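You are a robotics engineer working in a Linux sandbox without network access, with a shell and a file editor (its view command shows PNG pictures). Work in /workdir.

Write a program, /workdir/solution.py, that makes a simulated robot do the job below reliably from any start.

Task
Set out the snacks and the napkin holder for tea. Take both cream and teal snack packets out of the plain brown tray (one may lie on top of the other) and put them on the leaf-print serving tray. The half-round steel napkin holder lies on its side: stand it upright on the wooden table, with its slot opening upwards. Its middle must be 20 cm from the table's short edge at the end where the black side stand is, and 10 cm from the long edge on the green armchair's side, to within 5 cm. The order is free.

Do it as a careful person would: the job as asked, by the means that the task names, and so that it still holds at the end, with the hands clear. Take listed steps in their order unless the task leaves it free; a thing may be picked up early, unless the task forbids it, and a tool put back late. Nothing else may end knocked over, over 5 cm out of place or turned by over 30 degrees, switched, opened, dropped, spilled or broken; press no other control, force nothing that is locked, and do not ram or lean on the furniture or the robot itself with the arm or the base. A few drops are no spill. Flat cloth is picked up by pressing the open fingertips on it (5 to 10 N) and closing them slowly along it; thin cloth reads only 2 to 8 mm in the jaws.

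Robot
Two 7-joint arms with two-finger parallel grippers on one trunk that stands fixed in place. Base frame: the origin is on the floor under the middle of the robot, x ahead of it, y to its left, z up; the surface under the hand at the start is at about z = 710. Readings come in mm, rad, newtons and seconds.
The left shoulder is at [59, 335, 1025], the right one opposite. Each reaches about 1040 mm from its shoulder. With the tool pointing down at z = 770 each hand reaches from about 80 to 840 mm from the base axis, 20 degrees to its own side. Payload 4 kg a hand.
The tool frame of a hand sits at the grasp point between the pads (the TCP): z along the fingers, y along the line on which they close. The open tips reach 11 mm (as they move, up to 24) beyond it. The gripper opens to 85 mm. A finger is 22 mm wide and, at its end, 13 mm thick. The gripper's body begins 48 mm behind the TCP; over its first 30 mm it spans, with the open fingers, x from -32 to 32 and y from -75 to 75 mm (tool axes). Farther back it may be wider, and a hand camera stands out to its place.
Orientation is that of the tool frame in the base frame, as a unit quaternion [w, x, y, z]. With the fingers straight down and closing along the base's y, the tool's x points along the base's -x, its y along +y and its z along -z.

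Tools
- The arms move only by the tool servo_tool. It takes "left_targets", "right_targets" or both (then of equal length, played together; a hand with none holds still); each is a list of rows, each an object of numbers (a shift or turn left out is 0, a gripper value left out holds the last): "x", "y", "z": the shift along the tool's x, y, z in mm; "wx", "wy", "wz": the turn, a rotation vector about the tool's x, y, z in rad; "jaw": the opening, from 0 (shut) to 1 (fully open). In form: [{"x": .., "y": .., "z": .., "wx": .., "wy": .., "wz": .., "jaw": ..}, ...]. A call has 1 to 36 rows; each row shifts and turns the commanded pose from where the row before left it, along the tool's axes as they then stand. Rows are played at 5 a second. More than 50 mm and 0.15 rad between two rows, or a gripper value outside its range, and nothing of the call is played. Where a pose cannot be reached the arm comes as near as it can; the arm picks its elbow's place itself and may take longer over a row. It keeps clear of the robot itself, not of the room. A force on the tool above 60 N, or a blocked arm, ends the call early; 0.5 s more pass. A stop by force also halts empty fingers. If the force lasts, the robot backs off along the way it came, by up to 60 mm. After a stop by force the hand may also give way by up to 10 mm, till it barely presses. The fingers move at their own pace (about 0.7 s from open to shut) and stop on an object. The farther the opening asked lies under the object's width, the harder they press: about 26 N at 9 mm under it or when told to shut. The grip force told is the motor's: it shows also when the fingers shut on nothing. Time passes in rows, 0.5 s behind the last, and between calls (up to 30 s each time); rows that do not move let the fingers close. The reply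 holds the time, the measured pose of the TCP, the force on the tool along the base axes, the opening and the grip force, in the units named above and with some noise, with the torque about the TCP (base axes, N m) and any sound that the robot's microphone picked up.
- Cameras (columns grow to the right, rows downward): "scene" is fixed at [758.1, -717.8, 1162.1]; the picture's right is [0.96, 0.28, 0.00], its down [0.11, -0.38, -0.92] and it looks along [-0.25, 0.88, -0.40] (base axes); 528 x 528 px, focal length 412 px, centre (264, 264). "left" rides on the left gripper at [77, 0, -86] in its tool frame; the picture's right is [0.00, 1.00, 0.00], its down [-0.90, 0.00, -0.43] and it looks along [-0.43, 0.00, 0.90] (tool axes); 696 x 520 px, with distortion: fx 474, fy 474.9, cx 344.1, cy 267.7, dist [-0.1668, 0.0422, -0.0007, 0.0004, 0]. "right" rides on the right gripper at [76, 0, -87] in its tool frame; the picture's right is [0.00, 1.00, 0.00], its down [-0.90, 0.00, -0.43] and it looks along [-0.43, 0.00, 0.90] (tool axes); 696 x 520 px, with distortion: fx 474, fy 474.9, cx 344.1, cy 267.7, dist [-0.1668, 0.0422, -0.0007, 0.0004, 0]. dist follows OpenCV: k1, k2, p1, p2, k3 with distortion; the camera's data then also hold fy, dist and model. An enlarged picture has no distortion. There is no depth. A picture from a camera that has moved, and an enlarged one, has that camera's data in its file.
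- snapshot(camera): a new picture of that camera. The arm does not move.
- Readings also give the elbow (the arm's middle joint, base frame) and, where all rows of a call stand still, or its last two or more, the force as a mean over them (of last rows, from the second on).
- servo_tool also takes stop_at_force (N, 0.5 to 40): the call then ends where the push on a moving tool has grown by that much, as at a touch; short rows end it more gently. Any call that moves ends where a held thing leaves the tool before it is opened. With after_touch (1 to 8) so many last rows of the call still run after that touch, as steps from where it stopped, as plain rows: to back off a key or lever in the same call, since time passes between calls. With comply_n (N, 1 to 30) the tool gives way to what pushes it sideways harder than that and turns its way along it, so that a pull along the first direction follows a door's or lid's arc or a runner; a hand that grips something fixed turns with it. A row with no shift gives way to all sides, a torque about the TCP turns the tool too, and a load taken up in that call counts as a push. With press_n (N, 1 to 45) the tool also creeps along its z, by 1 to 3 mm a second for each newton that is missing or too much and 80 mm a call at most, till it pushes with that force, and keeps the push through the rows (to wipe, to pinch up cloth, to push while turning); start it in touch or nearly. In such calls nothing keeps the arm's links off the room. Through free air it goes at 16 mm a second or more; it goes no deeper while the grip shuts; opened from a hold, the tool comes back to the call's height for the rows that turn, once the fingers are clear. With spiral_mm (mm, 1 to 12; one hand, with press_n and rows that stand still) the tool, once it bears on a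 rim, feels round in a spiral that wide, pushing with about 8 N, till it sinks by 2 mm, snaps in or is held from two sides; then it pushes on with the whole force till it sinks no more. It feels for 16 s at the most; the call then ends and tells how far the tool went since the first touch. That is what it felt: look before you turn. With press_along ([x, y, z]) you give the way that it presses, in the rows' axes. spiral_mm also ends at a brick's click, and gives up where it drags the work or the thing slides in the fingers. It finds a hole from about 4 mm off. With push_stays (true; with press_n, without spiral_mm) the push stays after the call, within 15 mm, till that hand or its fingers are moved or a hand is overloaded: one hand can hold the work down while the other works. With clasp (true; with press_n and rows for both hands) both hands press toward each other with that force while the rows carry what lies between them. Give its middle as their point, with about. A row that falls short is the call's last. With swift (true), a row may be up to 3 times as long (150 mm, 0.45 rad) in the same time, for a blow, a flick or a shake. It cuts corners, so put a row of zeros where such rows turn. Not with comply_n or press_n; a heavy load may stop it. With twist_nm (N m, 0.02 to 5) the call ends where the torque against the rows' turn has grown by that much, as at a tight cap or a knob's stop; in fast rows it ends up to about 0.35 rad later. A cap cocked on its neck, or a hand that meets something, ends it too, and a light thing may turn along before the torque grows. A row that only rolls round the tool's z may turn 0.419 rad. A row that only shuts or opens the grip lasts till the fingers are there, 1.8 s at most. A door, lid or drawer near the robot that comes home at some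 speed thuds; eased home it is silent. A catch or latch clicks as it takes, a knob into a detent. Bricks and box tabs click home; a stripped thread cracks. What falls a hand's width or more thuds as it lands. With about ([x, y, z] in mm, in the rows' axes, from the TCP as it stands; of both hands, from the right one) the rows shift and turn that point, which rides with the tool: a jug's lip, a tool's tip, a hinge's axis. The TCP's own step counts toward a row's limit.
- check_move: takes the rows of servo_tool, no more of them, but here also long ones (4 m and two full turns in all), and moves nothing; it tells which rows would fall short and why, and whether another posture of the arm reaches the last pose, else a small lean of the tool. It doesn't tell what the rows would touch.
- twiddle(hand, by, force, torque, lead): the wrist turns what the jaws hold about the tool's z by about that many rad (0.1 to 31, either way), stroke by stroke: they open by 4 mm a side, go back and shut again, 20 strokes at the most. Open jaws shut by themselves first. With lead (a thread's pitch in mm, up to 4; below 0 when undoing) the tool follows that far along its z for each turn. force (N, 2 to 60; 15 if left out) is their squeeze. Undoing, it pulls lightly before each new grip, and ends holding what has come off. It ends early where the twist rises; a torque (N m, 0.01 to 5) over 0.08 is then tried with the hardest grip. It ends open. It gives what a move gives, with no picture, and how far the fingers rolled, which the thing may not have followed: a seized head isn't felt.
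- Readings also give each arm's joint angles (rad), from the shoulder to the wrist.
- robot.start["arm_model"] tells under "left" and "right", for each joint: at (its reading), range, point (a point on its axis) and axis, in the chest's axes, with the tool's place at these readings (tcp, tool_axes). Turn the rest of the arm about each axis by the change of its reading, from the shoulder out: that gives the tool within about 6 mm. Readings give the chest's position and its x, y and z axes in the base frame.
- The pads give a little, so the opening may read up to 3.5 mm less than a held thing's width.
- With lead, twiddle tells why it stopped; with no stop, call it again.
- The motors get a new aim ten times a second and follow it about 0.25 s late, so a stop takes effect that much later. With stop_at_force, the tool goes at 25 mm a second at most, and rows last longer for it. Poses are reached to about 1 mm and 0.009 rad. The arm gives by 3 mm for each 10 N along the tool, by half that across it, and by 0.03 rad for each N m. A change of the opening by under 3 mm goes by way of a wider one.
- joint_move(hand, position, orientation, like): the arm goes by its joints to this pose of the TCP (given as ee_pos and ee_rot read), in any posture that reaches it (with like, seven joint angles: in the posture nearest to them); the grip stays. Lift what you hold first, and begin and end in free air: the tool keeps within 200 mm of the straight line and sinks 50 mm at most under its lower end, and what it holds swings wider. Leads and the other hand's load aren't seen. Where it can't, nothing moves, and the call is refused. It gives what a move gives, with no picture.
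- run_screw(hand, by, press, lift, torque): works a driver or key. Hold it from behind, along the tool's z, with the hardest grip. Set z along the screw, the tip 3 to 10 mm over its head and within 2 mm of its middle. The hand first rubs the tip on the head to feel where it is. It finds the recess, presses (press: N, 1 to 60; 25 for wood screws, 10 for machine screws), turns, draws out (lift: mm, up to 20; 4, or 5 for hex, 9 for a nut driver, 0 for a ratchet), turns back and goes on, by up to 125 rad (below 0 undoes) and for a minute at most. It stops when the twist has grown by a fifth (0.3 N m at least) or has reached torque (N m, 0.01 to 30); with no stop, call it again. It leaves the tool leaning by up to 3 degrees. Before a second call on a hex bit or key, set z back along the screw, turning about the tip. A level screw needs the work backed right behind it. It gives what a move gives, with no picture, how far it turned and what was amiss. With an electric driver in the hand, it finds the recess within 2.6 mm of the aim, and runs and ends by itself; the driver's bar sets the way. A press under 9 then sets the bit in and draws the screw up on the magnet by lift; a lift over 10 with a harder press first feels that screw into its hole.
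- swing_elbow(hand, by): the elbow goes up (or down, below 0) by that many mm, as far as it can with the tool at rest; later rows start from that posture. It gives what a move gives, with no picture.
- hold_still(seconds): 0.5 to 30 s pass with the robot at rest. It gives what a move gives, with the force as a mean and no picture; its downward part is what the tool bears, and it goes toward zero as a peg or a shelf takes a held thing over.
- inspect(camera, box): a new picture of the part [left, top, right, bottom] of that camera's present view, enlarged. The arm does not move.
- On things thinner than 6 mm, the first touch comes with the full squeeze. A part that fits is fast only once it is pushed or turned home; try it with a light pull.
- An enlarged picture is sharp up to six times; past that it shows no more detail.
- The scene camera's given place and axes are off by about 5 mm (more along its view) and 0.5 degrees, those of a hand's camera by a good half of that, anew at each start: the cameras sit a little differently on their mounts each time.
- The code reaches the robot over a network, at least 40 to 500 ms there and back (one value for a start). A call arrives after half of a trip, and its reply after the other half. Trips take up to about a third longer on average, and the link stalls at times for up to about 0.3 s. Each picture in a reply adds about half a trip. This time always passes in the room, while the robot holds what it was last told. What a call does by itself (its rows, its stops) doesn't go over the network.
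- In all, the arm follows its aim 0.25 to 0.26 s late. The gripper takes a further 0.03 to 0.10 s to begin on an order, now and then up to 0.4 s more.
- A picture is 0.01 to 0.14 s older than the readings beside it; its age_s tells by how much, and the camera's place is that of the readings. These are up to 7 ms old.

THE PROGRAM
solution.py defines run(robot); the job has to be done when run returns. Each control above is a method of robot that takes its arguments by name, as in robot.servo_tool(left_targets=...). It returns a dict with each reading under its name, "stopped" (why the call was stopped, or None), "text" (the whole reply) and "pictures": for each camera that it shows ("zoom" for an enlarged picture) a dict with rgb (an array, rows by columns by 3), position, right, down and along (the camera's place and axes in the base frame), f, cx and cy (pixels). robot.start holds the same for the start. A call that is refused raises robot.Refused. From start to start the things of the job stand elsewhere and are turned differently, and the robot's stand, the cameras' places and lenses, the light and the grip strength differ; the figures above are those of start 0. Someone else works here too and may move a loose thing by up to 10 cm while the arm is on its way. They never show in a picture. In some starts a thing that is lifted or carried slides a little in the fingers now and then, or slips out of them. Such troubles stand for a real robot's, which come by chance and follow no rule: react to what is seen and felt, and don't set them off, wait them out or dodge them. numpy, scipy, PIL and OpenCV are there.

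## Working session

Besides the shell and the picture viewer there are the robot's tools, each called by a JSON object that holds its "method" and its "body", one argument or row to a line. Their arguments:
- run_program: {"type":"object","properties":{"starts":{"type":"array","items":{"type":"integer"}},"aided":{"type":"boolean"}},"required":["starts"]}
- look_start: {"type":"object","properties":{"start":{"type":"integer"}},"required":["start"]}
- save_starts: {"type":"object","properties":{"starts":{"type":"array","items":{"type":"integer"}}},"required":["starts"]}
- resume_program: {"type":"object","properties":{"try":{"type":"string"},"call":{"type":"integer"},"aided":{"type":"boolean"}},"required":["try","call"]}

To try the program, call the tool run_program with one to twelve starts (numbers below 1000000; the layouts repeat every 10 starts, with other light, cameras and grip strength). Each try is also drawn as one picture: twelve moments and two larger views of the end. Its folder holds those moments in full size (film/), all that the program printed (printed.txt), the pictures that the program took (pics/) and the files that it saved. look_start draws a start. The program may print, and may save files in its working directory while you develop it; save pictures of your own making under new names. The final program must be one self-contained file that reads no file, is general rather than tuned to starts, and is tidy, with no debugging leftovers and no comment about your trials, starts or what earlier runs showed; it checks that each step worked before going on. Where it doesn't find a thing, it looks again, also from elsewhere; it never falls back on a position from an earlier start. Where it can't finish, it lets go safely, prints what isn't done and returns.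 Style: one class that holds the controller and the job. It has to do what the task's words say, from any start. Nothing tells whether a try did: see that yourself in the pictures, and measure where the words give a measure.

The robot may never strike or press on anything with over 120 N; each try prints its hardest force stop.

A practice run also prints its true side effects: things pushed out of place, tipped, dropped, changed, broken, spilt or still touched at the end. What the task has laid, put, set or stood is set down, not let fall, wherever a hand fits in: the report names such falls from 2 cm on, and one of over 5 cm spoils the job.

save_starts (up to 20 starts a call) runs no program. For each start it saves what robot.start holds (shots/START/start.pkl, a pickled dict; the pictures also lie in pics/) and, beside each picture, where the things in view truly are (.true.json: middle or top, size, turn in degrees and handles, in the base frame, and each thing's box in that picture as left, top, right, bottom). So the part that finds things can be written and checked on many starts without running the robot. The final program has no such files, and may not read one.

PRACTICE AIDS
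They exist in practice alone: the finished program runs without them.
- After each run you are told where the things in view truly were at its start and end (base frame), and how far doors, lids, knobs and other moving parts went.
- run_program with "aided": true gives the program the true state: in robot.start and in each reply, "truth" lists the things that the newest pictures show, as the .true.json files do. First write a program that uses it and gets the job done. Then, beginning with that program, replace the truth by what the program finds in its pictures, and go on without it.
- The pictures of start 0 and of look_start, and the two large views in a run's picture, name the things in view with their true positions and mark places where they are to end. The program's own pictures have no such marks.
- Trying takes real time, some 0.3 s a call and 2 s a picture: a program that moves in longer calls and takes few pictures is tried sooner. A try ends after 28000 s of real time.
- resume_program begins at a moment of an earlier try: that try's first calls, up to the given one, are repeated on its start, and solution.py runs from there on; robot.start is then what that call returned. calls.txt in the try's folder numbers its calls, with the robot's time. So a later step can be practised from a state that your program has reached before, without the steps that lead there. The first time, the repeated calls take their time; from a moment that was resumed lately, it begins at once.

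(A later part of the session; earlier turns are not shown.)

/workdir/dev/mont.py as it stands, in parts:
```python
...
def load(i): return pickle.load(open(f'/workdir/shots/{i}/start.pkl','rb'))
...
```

View /workdir/dev/m0.png

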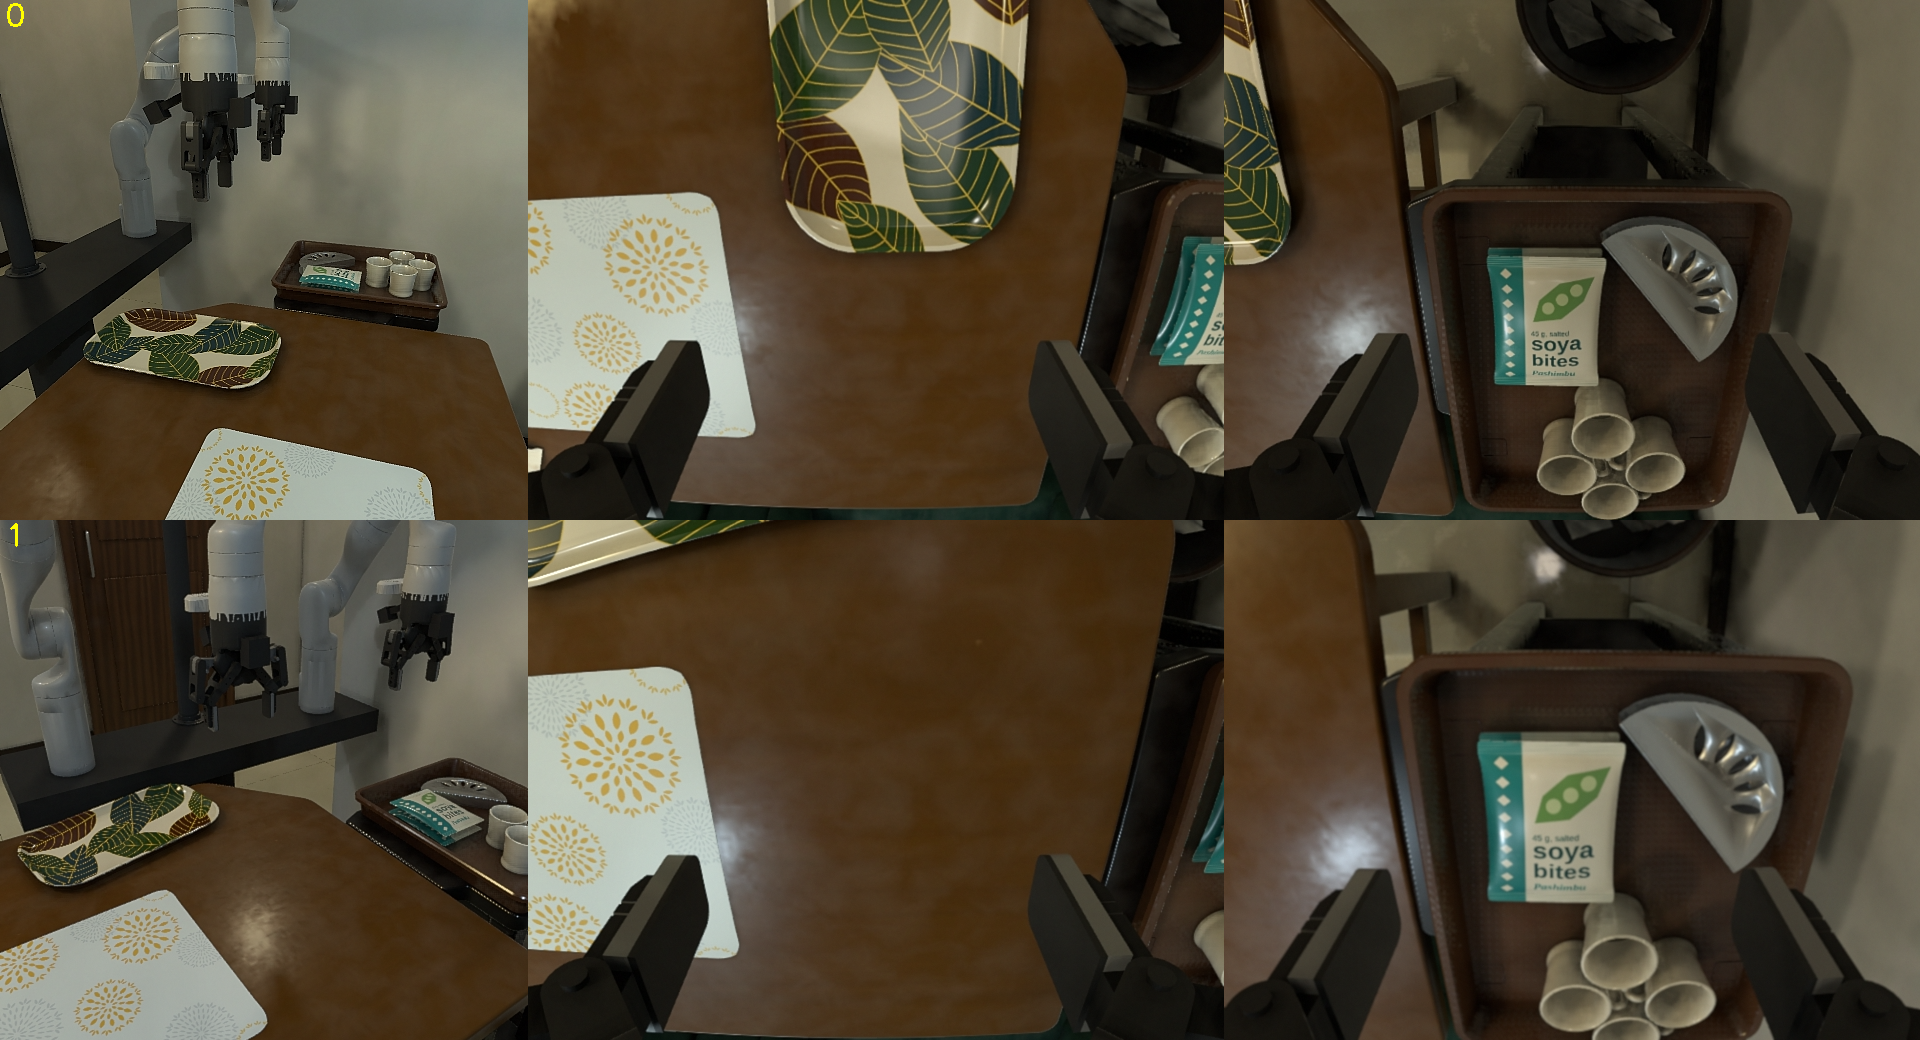

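View /workdir/dev/m2.png

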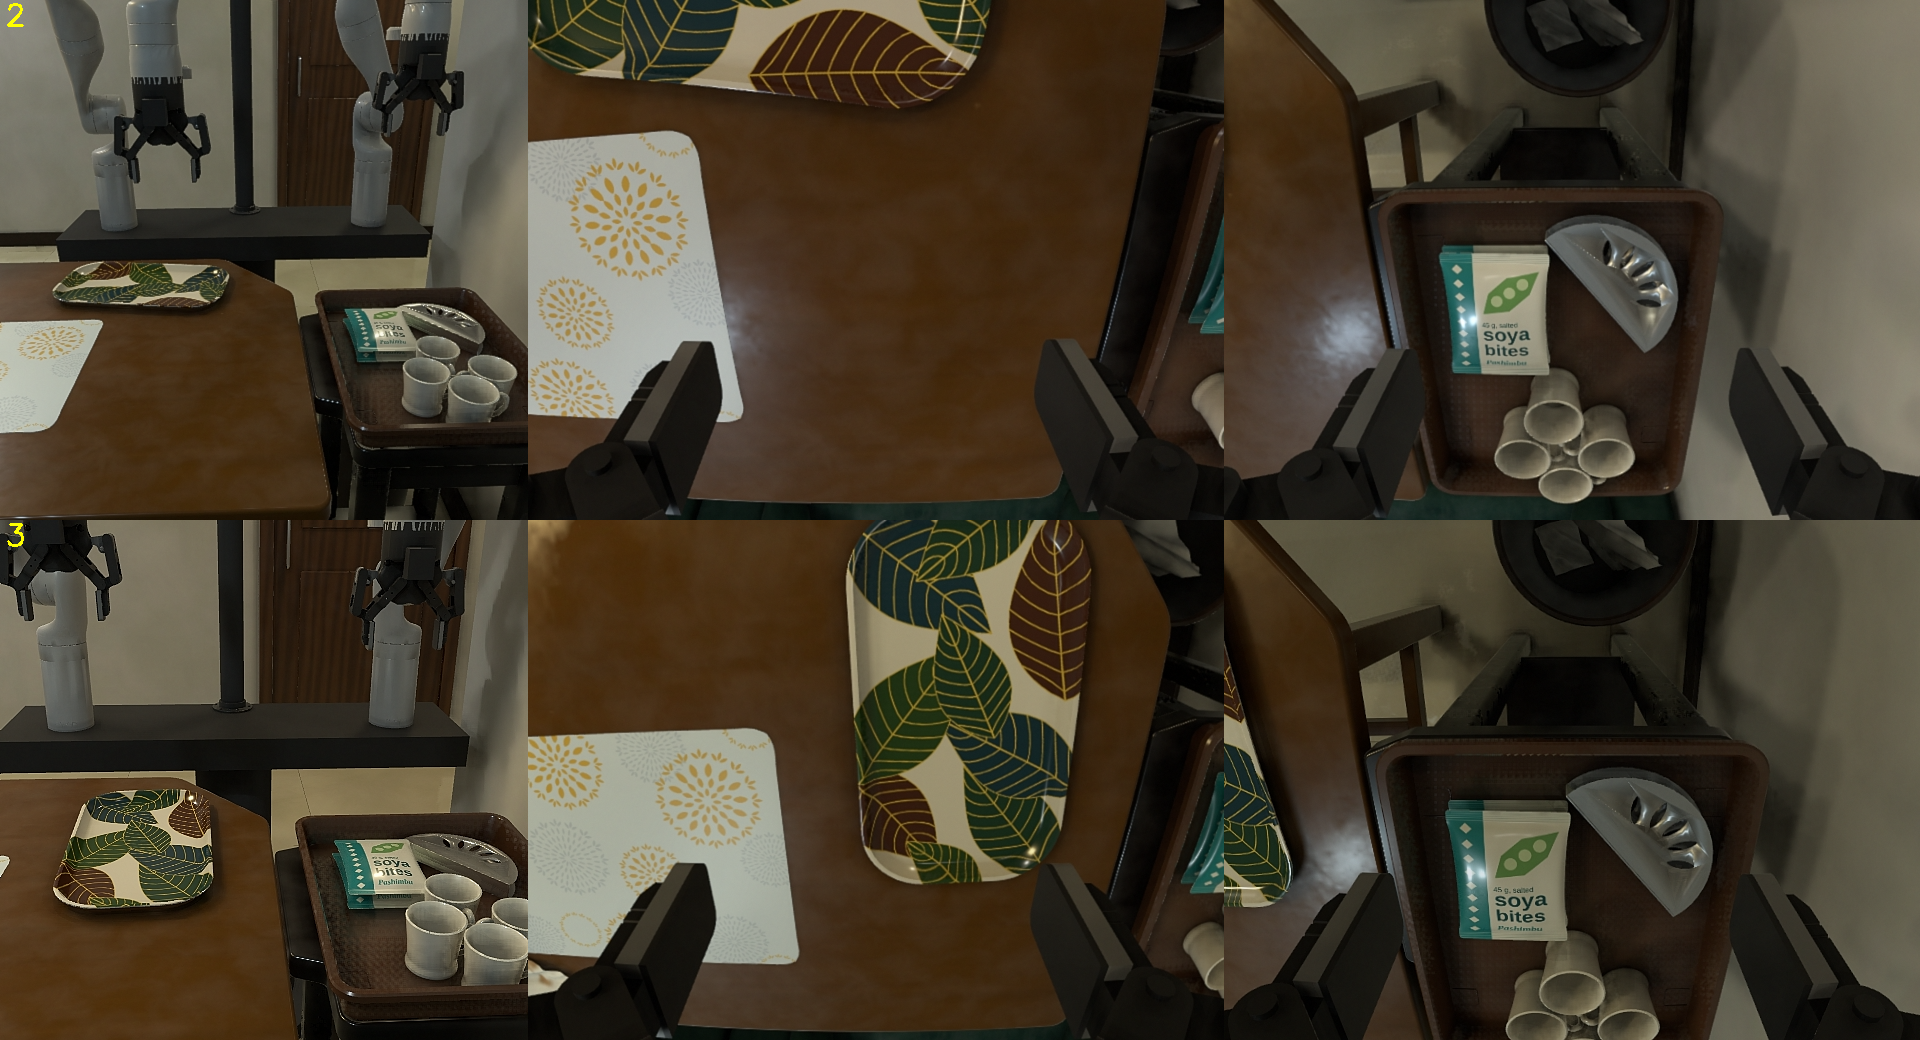

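View /workdir/dev/m4.png

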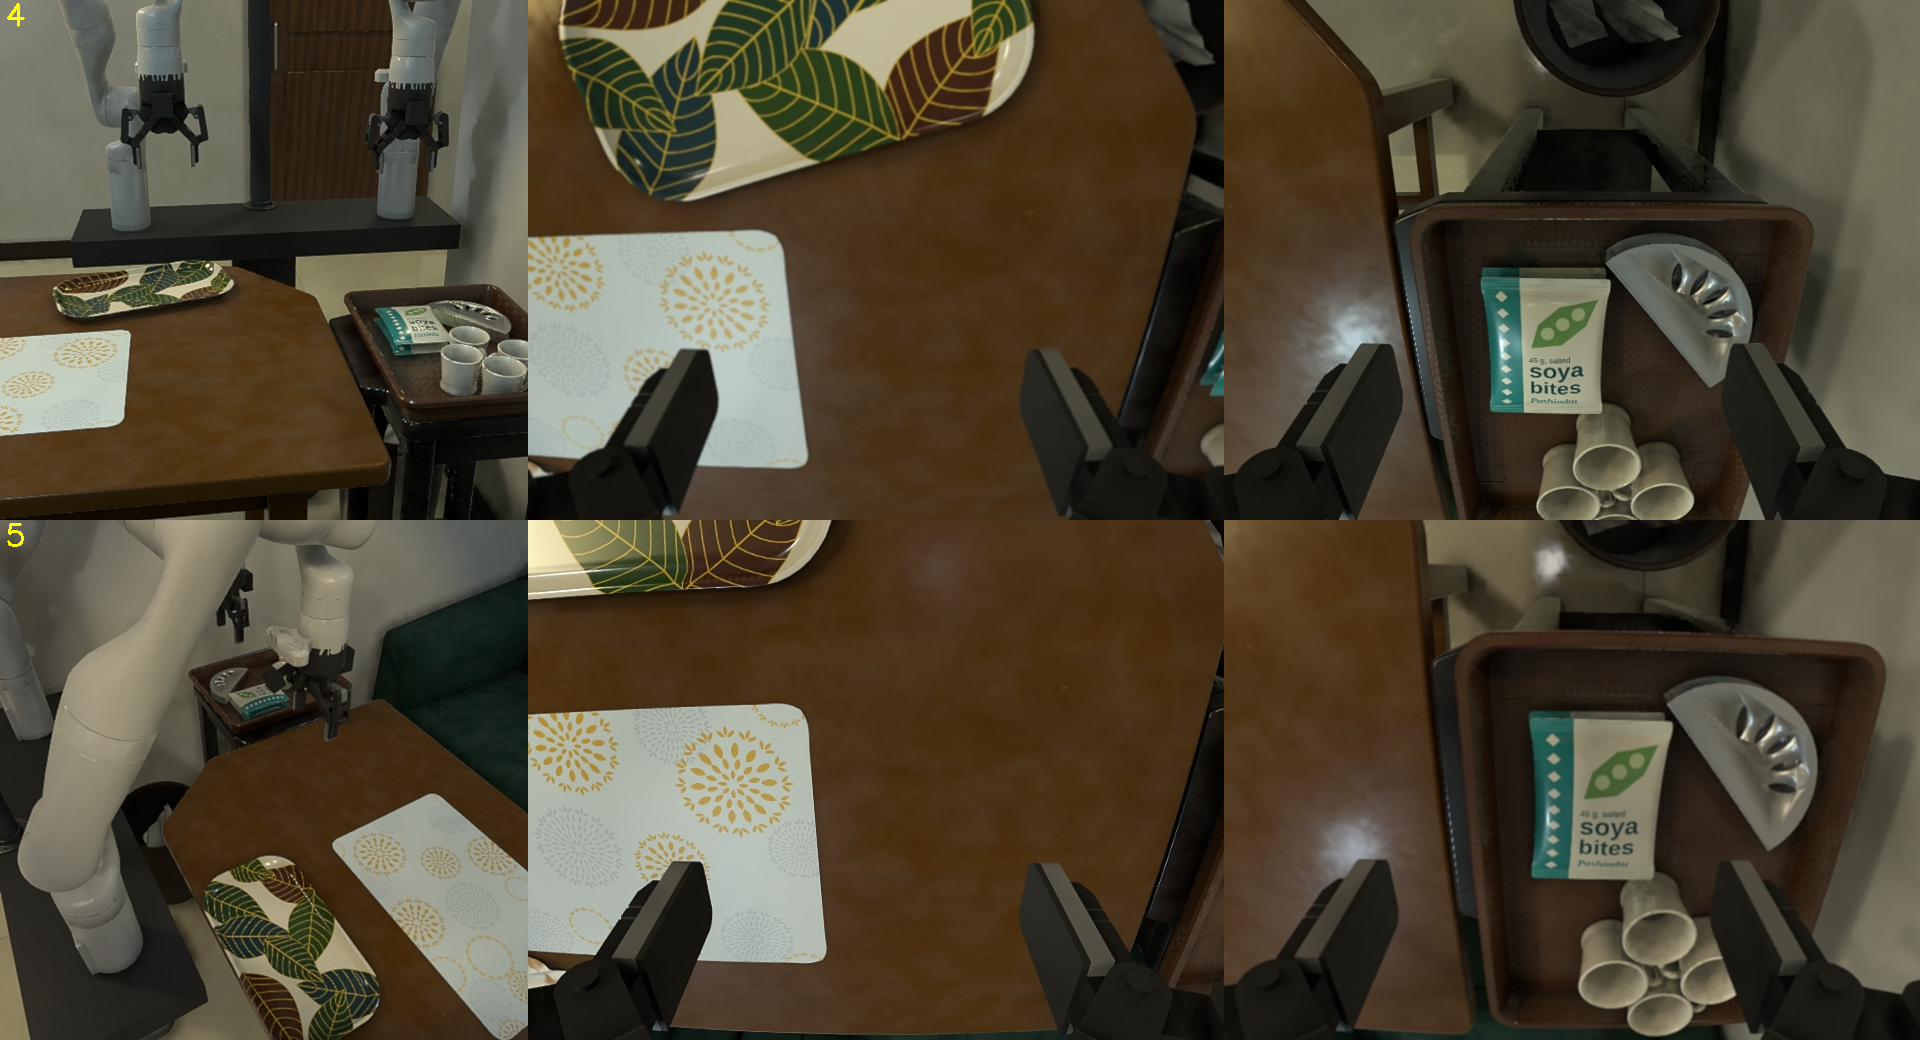

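View /workdir/dev/m6.png

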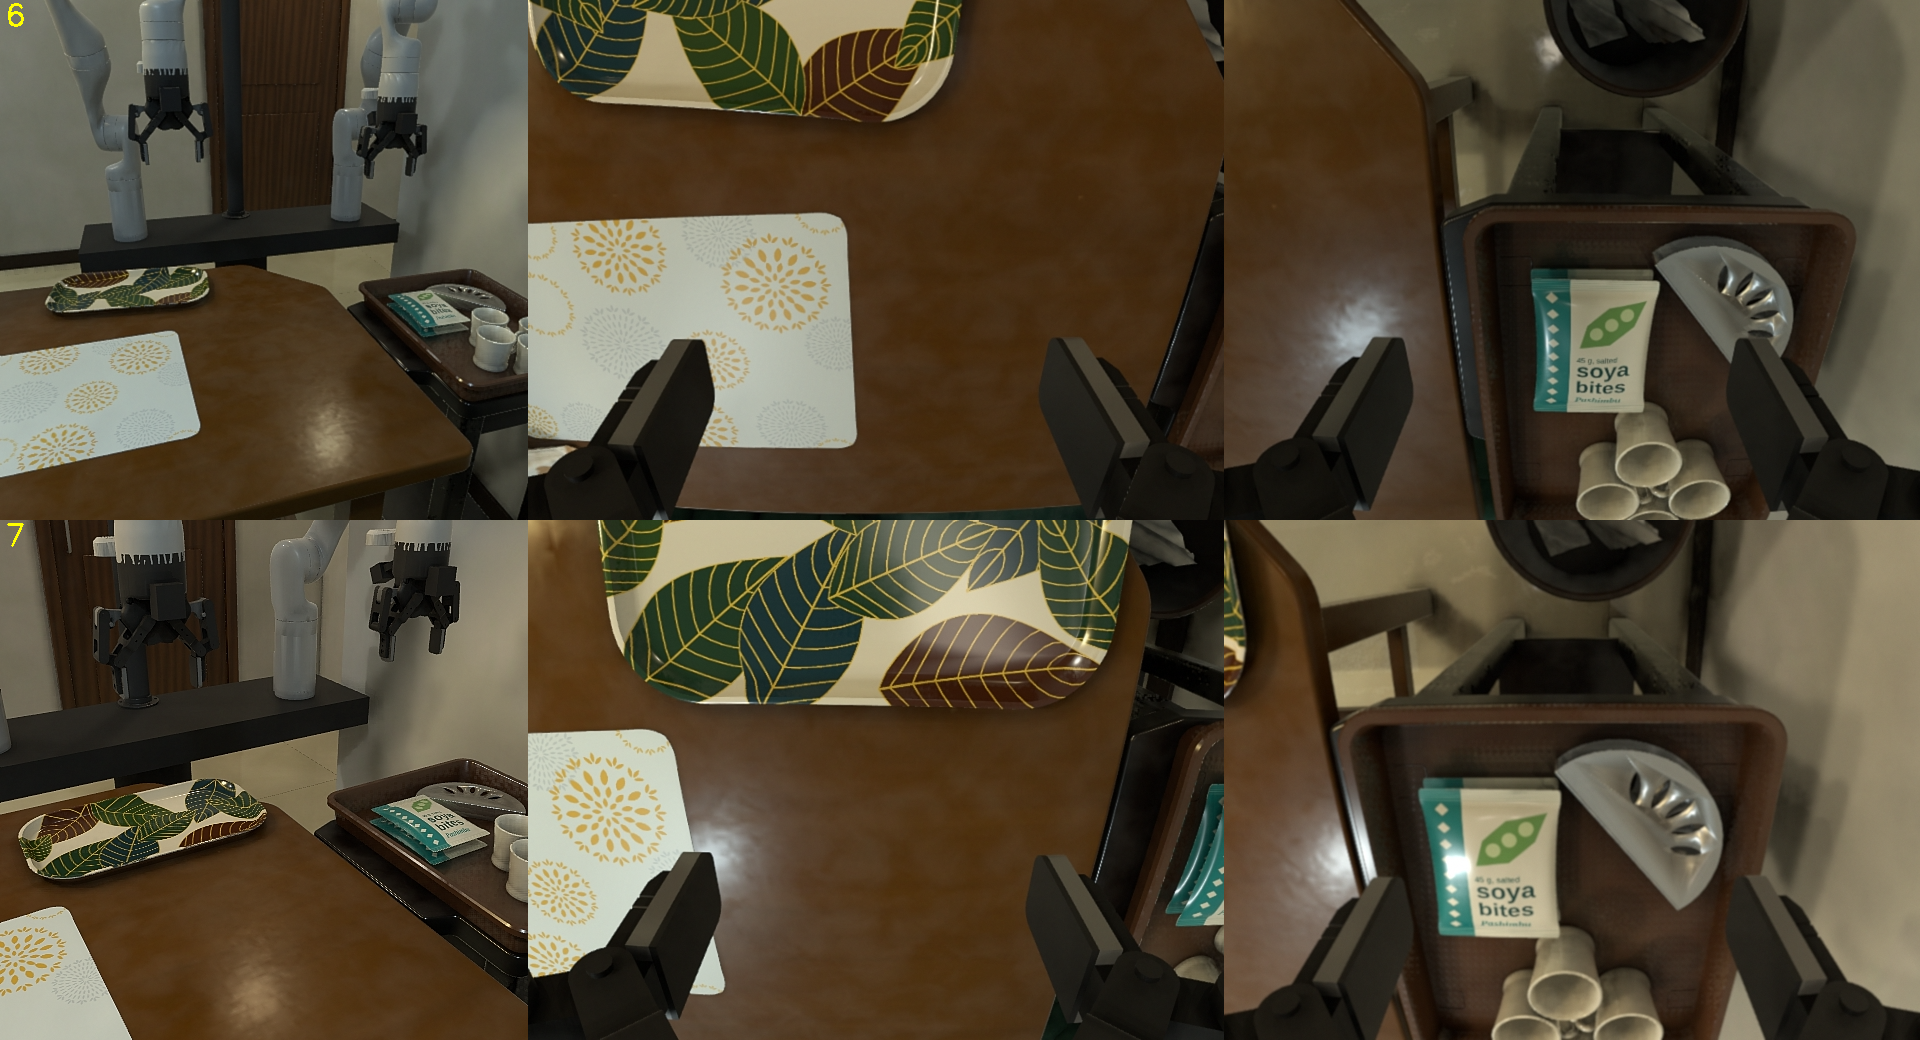

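View /workdir/dev/m8.png

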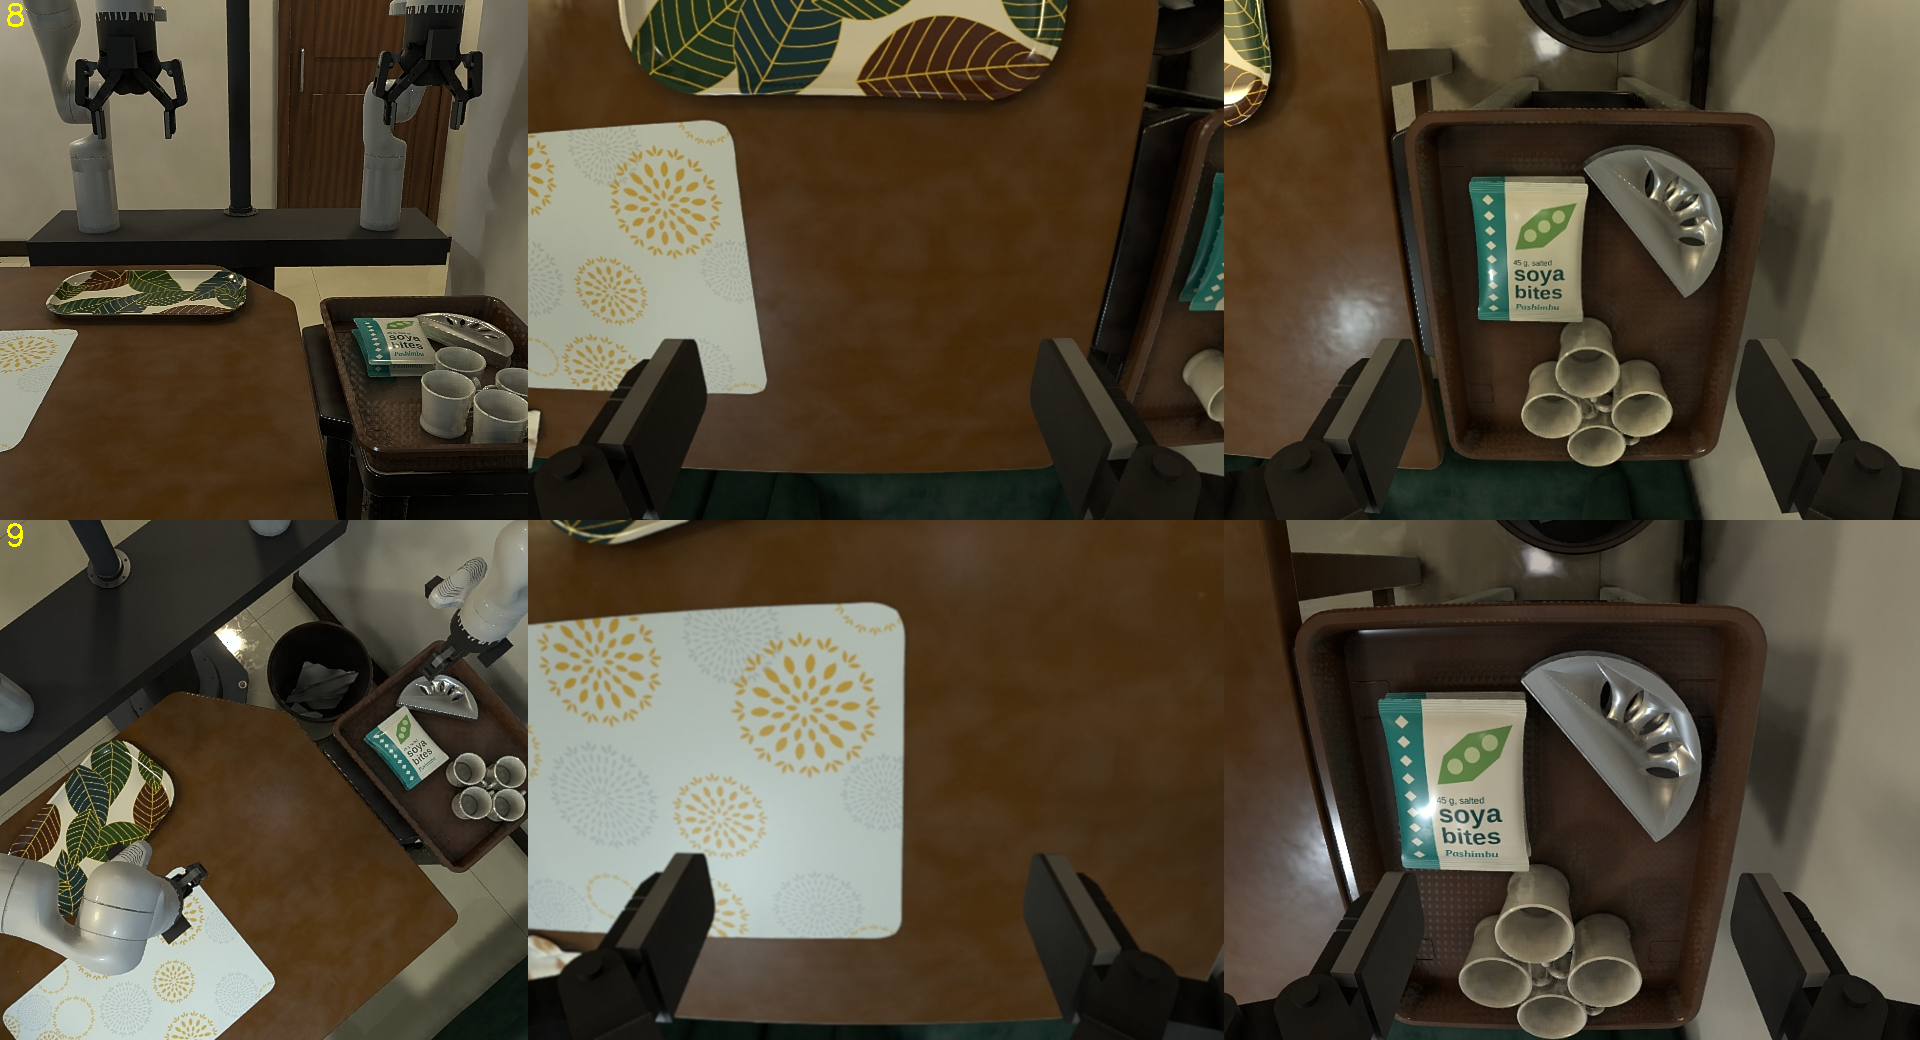

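```bash
cd /workdir; cat > dev/tr.py <<'E'
import json,pickle,sys
for i in map(int,sys.argv[1:]):
    s=pickle.load(open(f'shots/{i}/start.pkl','rb'))
    print('==',i,s['left_ee_pos'],s['right_ee_pos'],s['chest position'],s['pictures']['scene']['position'],s['pictures']['left']['f'],s['pictures']['left']['dist'])
    seen=[]
    for c in ('left','right','scene'):
        for t in json.load(open(f'shots/{i}/pics/000_{c}.true.json'))['things']:
            t.pop('box',None)
            if t not in seen: seen.append(t)
    for t in sorted(seen,key=lambda t:t['name']): print('  ',*t.values())
E
python3 dev/tr.py 0 1 2 3 4 5 6 7 8 9 10 11
```

```text
== 0 [505.2, 200.0, 1019.0] [516.9, -167.7, 1024.2] [0.1, -0.1, 1024.8] [ 758.1 -717.8 1162.1] 474.0 [-0.1668  0.0422 -0.0007  0.0004  0.    ]
   brown tray [722.0, 230.0, 731.0] [301.0, 378.0, 42.0] -90.0 0 [710.0, 752.0]
   leaf-print serving tray [436.0, -147.0, 718.0] [345.0, 195.0, 17.0] -179.0 0 [710.0, 727.0]
   napkin holder [621.0, 304.0, 725.0] [158.0, 23.0, 76.0] 39.0 90 [714.0, 737.0]
   serving tray [436.0, -147.0, 713.0] [295.0, 155.0] -179.0
   snack packet [661.0, 178.0, 742.0] [100.0, 135.0, 19.0] 89.0 0 [733.0, 752.0]
   snack packet [661.0, 177.0, 723.0] [100.0, 135.0, 19.0] 90.0 0 [714.0, 733.0]
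   tea cup [776.0, 232.0, 743.0] [79.0, 59.0, 58.0] 10.0 0 [714.0, 772.0]
   tea cup [824.0, 205.0, 743.0] [79.0, 59.0, 58.0] 80.0 0 [714.0, 772.0]
   tea cup [820.0, 277.0, 743.0] [79.0, 59.0, 58.0] -92.0 0 [714.0, 772.0]
== 1 [509.3, 189.2, 961.3] [516.0, -170.8, 970.2] [-0.1, 0.1, 1024.7] [1137.6 -526.3 1238.9] 474.0 [-0.1668  0.0422 -0.0007  0.0004  0.    ]
   brown tray [672.0, 230.0, 731.0] [301.0, 378.0, 42.0] -90.0 0 [710.0, 752.0]
   leaf-print serving tray [326.0, -312.0, 718.0] [345.0, 195.0, 17.0] -80.0 0 [710.0, 727.0]
   napkin holder [571.0, 304.0, 725.0] [158.0, 23.0, 76.0] 39.0 90 [714.0, 737.0]
   serving tray [326.0, -312.0, 713.0] [295.0, 155.0] -80.0
   snack packet [611.0, 178.0, 742.0] [100.0, 135.0, 19.0] 89.0 0 [733.0, 752.0]
   snack packet [611.0, 177.0, 723.0] [100.0, 135.0, 19.0] 90.0 0 [714.0, 733.0]
   tea cup [726.0, 232.0, 743.0] [79.0, 59.0, 58.0] 10.0 0 [714.0, 772.0]
   tea cup [774.0, 205.0, 743.0] [79.0, 59.0, 58.0] 80.0 0 [714.0, 772.0]
   tea cup [770.0, 277.0, 743.0] [79.0, 59.0, 58.0] -92.0 0 [714.0, 772.0]
   tea cup [816.0, 251.0, 743.0] [79.0, 59.0, 58.0] 87.0 0 [714.0, 772.0]
== 2 [454.2, 298.6, 1040.5] [530.0, -120.0, 984.4] [0.0, 0.2, 1024.8] [1324.6   11.3 1172.1] 474.0 [-0.1668  0.0422 -0.0007  0.0004  0.    ]
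   brown tray [672.0, 280.0, 731.0] [301.0, 378.0, 42.0] -90.0 0 [710.0, 752.0]
   leaf-print serving tray [380.0, -209.0, 718.0] [345.0, 195.0, 17.0] 82.0 0 [710.0, 727.0]
   napkin holder [571.0, 354.0, 725.0] [158.0, 23.0, 76.0] 39.0 90 [714.0, 737.0]
   serving tray [380.0, -209.0, 713.0] [295.0, 155.0] 82.0
   snack packet [611.0, 228.0, 742.0] [100.0, 135.0, 19.0] 89.0 0 [733.0, 752.0]
   snack packet [611.0, 227.0, 723.0] [100.0, 135.0, 19.0] 90.0 0 [714.0, 733.0]
   tea cup [726.0, 282.0, 743.0] [79.0, 59.0, 58.0] 10.0 0 [714.0, 772.0]
   tea cup [770.0, 327.0, 743.0] [79.0, 59.0, 58.0] -92.0 0 [714.0, 772.0]
   tea cup [774.0, 255.0, 743.0] [79.0, 59.0, 58.0] 80.0 0 [714.0, 772.0]
== 3 [493.8, 227.0, 989.2] [499.0, -216.0, 1029.1] [-0.0, -0.1, 1024.7] [1386.1   -9.  1154.1] 474.0 [-0.1668  0.0422 -0.0007  0.0004  0.    ]
   brown tray [722.0, 230.0, 731.0] [301.0, 378.0, 42.0] -90.0 0 [710.0, 752.0]
   leaf-print serving tray [544.0, -134.0, 718.0] [345.0, 195.0, 17.0] -177.0 0 [710.0, 727.0]
   napkin holder [621.0, 304.0, 725.0] [158.0, 23.0, 76.0] 39.0 90 [714.0, 737.0]
   serving tray [544.0, -134.0, 713.0] [295.0, 155.0] -177.0
   snack packet [661.0, 178.0, 742.0] [100.0, 135.0, 19.0] 89.0 0 [733.0, 752.0]
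   snack packet [661.0, 177.0, 723.0] [100.0, 135.0, 19.0] 90.0 0 [714.0, 733.0]
   tea cup [776.0, 232.0, 743.0] [79.0, 59.0, 58.0] 10.0 0 [714.0, 772.0]
   tea cup [824.0, 205.0, 743.0] [79.0, 59.0, 58.0] 80.0 0 [714.0, 772.0]
   tea cup [820.0, 277.0, 743.0] [79.0, 59.0, 58.0] -92.0 0 [714.0, 772.0]
   tea cup [866.0, 251.0, 743.0] [79.0, 59.0, 58.0] 87.0 0 [714.0, 772.0]
== 4 [507.3, 194.6, 979.9] [493.1, -227.9, 1000.4] [-0.0, 0.1, 1024.9] [1682.8 -202.5 1284.6] 474.0 [-0.1668  0.0422 -0.0007  0.0004  0.    ]
   brown tray [722.0, 231.0, 731.0] [301.0, 378.0, 42.0] -90.0 0 [710.0, 752.0]
   leaf-print serving tray [399.0, -288.0, 718.0] [345.0, 195.0, 17.0] -75.0 0 [710.0, 727.0]
   napkin holder [621.0, 304.0, 725.0] [158.0, 23.0, 76.0] 39.0 90 [714.0, 737.0]
   serving tray [399.0, -288.0, 713.0] [295.0, 155.0] -75.0
   snack packet [661.0, 178.0, 742.0] [100.0, 135.0, 19.0] 89.0 0 [733.0, 752.0]
   snack packet [661.0, 177.0, 723.0] [100.0, 135.0, 19.0] 90.0 0 [714.0, 733.0]
   tea cup [776.0, 233.0, 743.0] [79.0, 59.0, 58.0] 10.0 0 [714.0, 772.0]
   tea cup [824.0, 205.0, 743.0] [79.0, 59.0, 58.0] 80.0 0 [714.0, 772.0]
   tea cup [820.0, 278.0, 743.0] [79.0, 59.0, 58.0] -92.0 0 [714.0, 772.0]
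   tea cup [865.0, 251.0, 743.0] [79.0, 59.0, 58.0] 87.0 0 [714.0, 772.0]
== 5 [522.3, 150.3, 970.9] [480.8, -252.9, 1002.4] [-0.0, 0.0, 1024.7] [  87.  -778.9 1495.3] 474.0 [-0.1668  0.0422 -0.0007  0.0004  0.    ]
   brown tray [672.0, 231.0, 731.0] [301.0, 378.0, 42.0] -90.0 0 [710.0, 752.0]
   leaf-print serving tray [315.0, -451.0, 718.0] [345.0, 195.0, 17.0] -90.0 0 [710.0, 727.0]
   napkin holder [571.0, 304.0, 725.0] [158.0, 23.0, 76.0] 39.0 90 [714.0, 737.0]
   placemat [658.0, -525.0, 710.0] [[803.0, -737.0, 710.0], [795.0, -307.0, 710.0], [512.0, -312.0, 710.0], [520.0, -742.0, 710.0]] 710.0
   serving tray [315.0, -451.0, 713.0] [295.0, 155.0] -90.0
   snack packet [611.0, 178.0, 742.0] [100.0, 135.0, 19.0] 89.0 0 [733.0, 752.0]
   snack packet [611.0, 177.0, 723.0] [100.0, 135.0, 19.0] 90.0 0 [714.0, 733.0]
   tea cup [726.0, 233.0, 743.0] [79.0, 59.0, 58.0] 10.0 0 [714.0, 772.0]
   tea cup [774.0, 205.0, 743.0] [79.0, 59.0, 58.0] 80.0 0 [714.0, 772.0]
   tea cup [770.0, 278.0, 743.0] [79.0, 59.0, 58.0] -92.0 0 [714.0, 772.0]
   tea cup [815.0, 251.0, 743.0] [79.0, 59.0, 58.0] 87.0 0 [714.0, 772.0]
== 6 [501.9, 208.2, 981.2] [491.2, -232.9, 1032.1] [-0.1, -0.1, 1025.0] [1355.2 -305.8 1184.1] 474.0 [-0.1668  0.0422 -0.0007  0.0004  0.    ]
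   brown tray [722.0, 281.0, 731.0] [301.0, 378.0, 42.0] -90.0 0 [710.0, 752.0]
   leaf-print serving tray [366.0, -337.0, 718.0] [345.0, 195.0, 17.0] -96.0 0 [710.0, 727.0]
   napkin holder [621.0, 354.0, 725.0] [158.0, 23.0, 76.0] 39.0 90 [714.0, 737.0]
   serving tray [366.0, -337.0, 713.0] [295.0, 155.0] -96.0
   snack packet [661.0, 228.0, 742.0] [100.0, 135.0, 19.0] 89.0 0 [733.0, 752.0]
   snack packet [661.0, 227.0, 723.0] [100.0, 135.0, 19.0] 90.0 0 [714.0, 733.0]
   table [751.0, -670.0, 710.0] [1480.0, 453.0] -90.0
   tea cup [776.0, 283.0, 743.0] [79.0, 59.0, 58.0] 10.0 0 [714.0, 772.0]
   tea cup [824.0, 255.0, 743.0] [79.0, 59.0, 58.0] 80.0 0 [714.0, 772.0]
   tea cup [820.0, 328.0, 743.0] [79.0, 59.0, 58.0] -92.0 0 [714.0, 772.0]
   tea cup [865.0, 301.0, 743.0] [79.0, 59.0, 58.0] 87.0 0 [714.0, 772.0]
== 7 [532.5, 234.8, 951.0] [522.2, -150.7, 955.4] [-0.1, -0.0, 1024.8] [1220.8 -396.9 1168.9] 474.0 [-0.1668  0.0422 -0.0007  0.0004  0.    ]
   brown tray [722.0, 230.0, 731.0] [301.0, 378.0, 42.0] -90.0 0 [710.0, 752.0]
   leaf-print serving tray [437.0, -159.0, 718.0] [345.0, 195.0, 17.0] 89.0 0 [710.0, 727.0]
   napkin holder [621.0, 304.0, 725.0] [158.0, 23.0, 76.0] 39.0 90 [714.0, 737.0]
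   serving tray [437.0, -159.0, 713.0] [295.0, 155.0] 89.0
   snack packet [661.0, 178.0, 742.0] [100.0, 135.0, 19.0] 89.0 0 [733.0, 752.0]
   snack packet [661.0, 177.0, 723.0] [100.0, 135.0, 19.0] 90.0 0 [714.0, 733.0]
   tea cup [776.0, 232.0, 743.0] [79.0, 59.0, 58.0] 10.0 0 [714.0, 772.0]
   tea cup [820.0, 277.0, 743.0] [79.0, 59.0, 58.0] -92.0 0 [714.0, 772.0]
   tea cup [824.0, 205.0, 743.0] [79.0, 59.0, 58.0] 80.0 0 [714.0, 772.0]
   tea cup [866.0, 251.0, 743.0] [79.0, 59.0, 58.0] 87.0 0 [714.0, 772.0]
== 8 [514.3, 266.5, 1039.3] [524.9, -140.0, 1029.2] [-0.0, -0.0, 1024.7] [1313.1   12.1 1138.2] 474.0 [-0.1668  0.0422 -0.0007  0.0004  0.    ]
   brown tray [672.0, 280.0, 731.0] [301.0, 378.0, 42.0] -90.0 0 [710.0, 752.0]
   leaf-print serving tray [390.0, -161.0, 718.0] [345.0, 195.0, 17.0] 88.0 0 [710.0, 727.0]
   napkin holder [571.0, 354.0, 725.0] [158.0, 23.0, 76.0] 39.0 90 [714.0, 737.0]
   serving tray [390.0, -161.0, 713.0] [295.0, 155.0] 88.0
   snack packet [611.0, 228.0, 742.0] [100.0, 135.0, 19.0] 89.0 0 [733.0, 752.0]
   snack packet [611.0, 227.0, 723.0] [100.0, 135.0, 19.0] 90.0 0 [714.0, 733.0]
   tea cup [726.0, 282.0, 743.0] [79.0, 59.0, 58.0] 10.0 0 [714.0, 772.0]
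   tea cup [774.0, 255.0, 743.0] [79.0, 59.0, 58.0] 80.0 0 [714.0, 772.0]
   tea cup [770.0, 327.0, 743.0] [79.0, 59.0, 58.0] -92.0 0 [714.0, 772.0]
   tea cup [816.0, 301.0, 743.0] [79.0, 59.0, 58.0] 87.0 0 [714.0, 772.0]
== 9 [545.2, 309.2, 954.5] [561.5, -279.4, 954.7] [-0.1, 0.0, 1024.9] [ 619.  -145.8 1821.2] 474.0 [-0.1668  0.0422 -0.0007  0.0004  0.    ]
   brown tray [672.0, 280.0, 731.0] [301.0, 378.0, 42.0] -90.0 0 [710.0, 752.0]
   leaf-print serving tray [342.0, -347.0, 718.0] [345.0, 195.0, 17.0] -78.0 0 [710.0, 727.0]
   napkin holder [571.0, 354.0, 725.0] [158.0, 23.0, 76.0] 39.0 90 [714.0, 737.0]
   placemat [657.0, -475.0, 710.0] [[802.0, -687.0, 710.0], [795.0, -257.0, 710.0], [512.0, -262.0, 710.0], [520.0, -692.0, 710.0]] 710.0
   serving tray [342.0, -347.0, 713.0] [295.0, 155.0] -78.0
   snack packet [611.0, 228.0, 742.0] [100.0, 135.0, 19.0] 89.0 0 [733.0, 752.0]
   snack packet [611.0, 227.0, 723.0] [100.0, 135.0, 19.0] 90.0 0 [714.0, 733.0]
   tea cup [726.0, 282.0, 743.0] [79.0, 59.0, 58.0] 10.0 0 [714.0, 772.0]
   tea cup [770.0, 327.0, 743.0] [79.0, 59.0, 58.0] -92.0 0 [714.0, 772.0]
   tea cup [774.0, 255.0, 743.0] [79.0, 59.0, 58.0] 80.0 0 [714.0, 772.0]
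   tea cup [816.0, 301.0, 743.0] [79.0, 59.0, 58.0] 87.0 0 [714.0, 772.0]
== 10 [494.4, 225.4, 1013.3] [506.1, -197.8, 1027.2] [0.1, 0.1, 1024.8] [1166.9 -464.5 1177.2] 474.0 [-0.1668  0.0422 -0.0007  0.0004  0.    ]
   brown tray [722.0, 230.0, 731.0] [301.0, 378.0, 42.0] -90.0 0 [710.0, 752.0]
   leaf-print serving tray [436.0, -147.0, 718.0] [345.0, 195.0, 17.0] -179.0 0 [710.0, 727.0]
   napkin holder [621.0, 304.0, 725.0] [158.0, 23.0, 76.0] 39.0 90 [714.0, 737.0]
   serving tray [436.0, -147.0, 713.0] [295.0, 155.0] -179.0
   snack packet [661.0, 178.0, 742.0] [100.0, 135.0, 19.0] 89.0 0 [733.0, 752.0]
   snack packet [661.0, 177.0, 723.0] [100.0, 135.0, 19.0] 90.0 0 [714.0, 733.0]
   tea cup [776.0, 232.0, 743.0] [79.0, 59.0, 58.0] 10.0 0 [714.0, 772.0]
   tea cup [824.0, 205.0, 743.0] [79.0, 59.0, 58.0] 80.0 0 [714.0, 772.0]
   tea cup [820.0, 277.0, 743.0] [79.0, 59.0, 58.0] -92.0 0 [714.0, 772.0]
== 11 [516.6, 168.4, 954.6] [514.6, -174.4, 1020.8] [-0.0, 0.0, 1024.9] [1317.5 -124.7 1149.5] 474.0 [-0.1668  0.0422 -0.0007  0.0004  0.    ]
   brown tray [672.0, 230.0, 731.0] [301.0, 378.0, 42.0] -90.0 0 [710.0, 752.0]
   leaf-print serving tray [326.0, -312.0, 718.0] [345.0, 195.0, 17.0] -80.0 0 [710.0, 727.0]
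   napkin holder [571.0, 304.0, 725.0] [158.0, 23.0, 76.0] 39.0 90 [714.0, 737.0]
   serving tray [326.0, -312.0, 713.0] [295.0, 155.0] -80.0
   snack packet [611.0, 178.0, 742.0] [100.0, 135.0, 19.0] 89.0 0 [733.0, 752.0]
   snack packet [611.0, 177.0, 723.0] [100.0, 135.0, 19.0] 90.0 0 [714.0, 733.0]
   tea cup [726.0, 232.0, 743.0] [79.0, 59.0, 58.0] 10.0 0 [714.0, 772.0]
   tea cup [774.0, 205.0, 743.0] [79.0, 59.0, 58.0] 80.0 0 [714.0, 772.0]
   tea cup [770.0, 277.0, 743.0] [79.0, 59.0, 58.0] -92.0 0 [714.0, 772.0]
   tea cup [816.0, 251.0, 743.0] [79.0, 59.0, 58.0] 87.0 0 [714.0, 772.0]
```

```bash
cd /workdir; cat > dev/lib.py <<'E'
import numpy as np, cv2, pickle
from scipy.spatial.transform import Rotation as Rot
np.set_printoptions(precision=1, suppress=True, linewidth=160)
A=lambda *a: np.array(a,float)
def unit(v): v=np.asarray(v,float); return v/np.linalg.norm(v)
def q2R(q): return Rot.from_quat([q[1],q[2],q[3],q[0]]).as_matrix()
def R2q(R): x,y,z,w=Rot.from_matrix(R).as_quat(); return [float(w),float(x),float(y),float(z)]
def rot(ax,deg): return Rot.from_rotvec(unit(ax)*np.radians(deg)).as_matrix()
DOWN=np.diag([-1.,1,-1])
def frame(z,y):
    z=unit(z); y=unit(np.asarray(y,float)-z*np.dot(y,z)); return np.column_stack([np.cross(y,z),y,z])
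def down(yaw=0): return rot([0,0,1],yaw)@DOWN
class B:
    def __init__(s,robot):
        s.r=robot; s.last=robot.start; s.n=0; s.truth=robot.start.get('truth')
    def upd(s,rep):
        if 'left_ee_pos' in rep: s.last=rep
        if rep.get('truth'): s.truth=rep['truth']
        return rep
    def pose(s,h): return np.array(s.last[h+'_ee_pos'],float),q2R(s.last[h+'_ee_rot'])
    def force(s,h): return np.array(s.last[h+'_force'],float)
    def path(s,h,way,step=40,turn=0.13,n=None):
        p,R=s.pose(h); rows=[]
        for w in way:
            q=p if w[0] is None else np.asarray(w[0],float); Q=R if len(w)<2 or w[1] is None else w[1]
            rv=Rot.from_matrix(R.T@Q).as_rotvec()
            k=n or max(1,int(np.ceil(np.linalg.norm(q-p)/step)),int(np.ceil(np.linalg.norm(rv)/turn)))
            for i in range(k):
                Ri=R@Rot.from_rotvec(rv*i/k).as_matrix(); d=Ri.T@(q-p)/k
                row=dict(zip(('x','y','z','wx','wy','wz'),map(float,[*d,*(rv/k)])))
                if len(w)>2 and w[2] is not None: row['jaw']=float(w[2])
                rows.append(row)
            p,R=q,Q
        return rows
    def play(s,h,rows,**kw):
        for i in range(0,len(rows),36):
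            rep=s.upd(s.r.servo_tool(**{h+'_targets':rows[i:i+36]},**kw))
            if rep['stopped']: print('STOP',rep['stopped']); break
        return rep
    def go(s,h,p=None,R=None,jaw=None,step=40,turn=0.13,**kw):
        rep=s.play(h,s.path(h,[(p,R,jaw)],step,turn),**kw); s.say(h,p,R); return rep
    def via(s,h,way,step=40,turn=0.13,**kw):
        rep=s.play(h,s.path(h,way,step,turn),**kw); s.say(h,way[-1][0],way[-1][1] if len(way[-1])>1 else None); return rep
    def jaw(s,h,j,n=1):
        rep=s.play(h,[{'jaw':float(j)}]*n); s.say(h); return rep
    def say(s,h,p=None,R=None):
        q,Q=s.pose(h); L=s.last
        e='' if p is None else f'err {q-np.asarray(p)}'
        if R is not None: e+=f' rot {np.degrees(Rot.from_matrix(R.T@Q).magnitude()):.1f}'
        print(f"t{L['t']} {h} {q} {e} F{L[h+'_force']} M{L[h+'_moment']} op {L[h+'_opening']} g {L[h+'_grasp_force']} el {L[h+'_elbow']}")
    def snap(s,c,name=None):
        rep=s.upd(s.r.snapshot(camera=c)); p=rep['pictures'][c]; s.save(p,name or c); return p
    def zoom(s,c,box,name=None):
        rep=s.upd(s.r.inspect(camera=c,box=[int(b) for b in box])); p=rep['pictures']['zoom']; s.save(p,name or 'z'+c); return p
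    def save(s,p,name):
        s.n+=1; cv2.imwrite(f'x{s.n:02d}_{name}.png',p['rgb'][:,:,::-1]); pickle.dump(p,open(f'x{s.n:02d}_{name}.pkl','wb'))
    def things(s,*names):
        for t in s.truth or []:
            if not names or any(n in t['name'] for n in names): print('   T',t['name'],t.get('centre'),t.get('yaw'),t.get('tilt'),t.get('foot_top_z'))
    def lookat(s,h,target,dist,R):
        cam=A(77,0,-86); al=unit([-0.43,0,0.9])
        return np.asarray(target,float)-R@(cam+al*dist)
E
cat > dev/mk.sh <<'E'
#!/bin/sh
cat /workdir/dev/lib.py /workdir/dev/$1.py > /workdir/solution.py
E
chmod +x dev/mk.sh
cat > dev/e1.py <<'E'
def run(robot):
    b=B(robot)
    b.zoom('scene',[120,40,320,240])
    R=down(0)
    rep=b.go('left',b.lookat('left',[640,240,735],290,R),R)
    print(rep['text']); print(rep.keys(), list(rep.get('pictures',{})))
    b.snap('left')
    R=rot([0,1,0],25)@down(0)
    b.go('left',b.lookat('left',[610,300,735],270,R),R)
    b.snap('left')
    b.zoom('left',[200,130,500,400])
    b.go('left',[500,230,1000],down(0))
    b.zoom('scene',[280,225,400,315])
    # side view from the right hand
    R=frame([0,0.8,-0.6],[-1,0,0])
    print(R)
    b.go('right',[640,-50,850],R)
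    b.snap('right')
    b.zoom('right',[200,130,500,400])
    b.things()
E
dev/mk.sh e1
```

```text
(no output)
```

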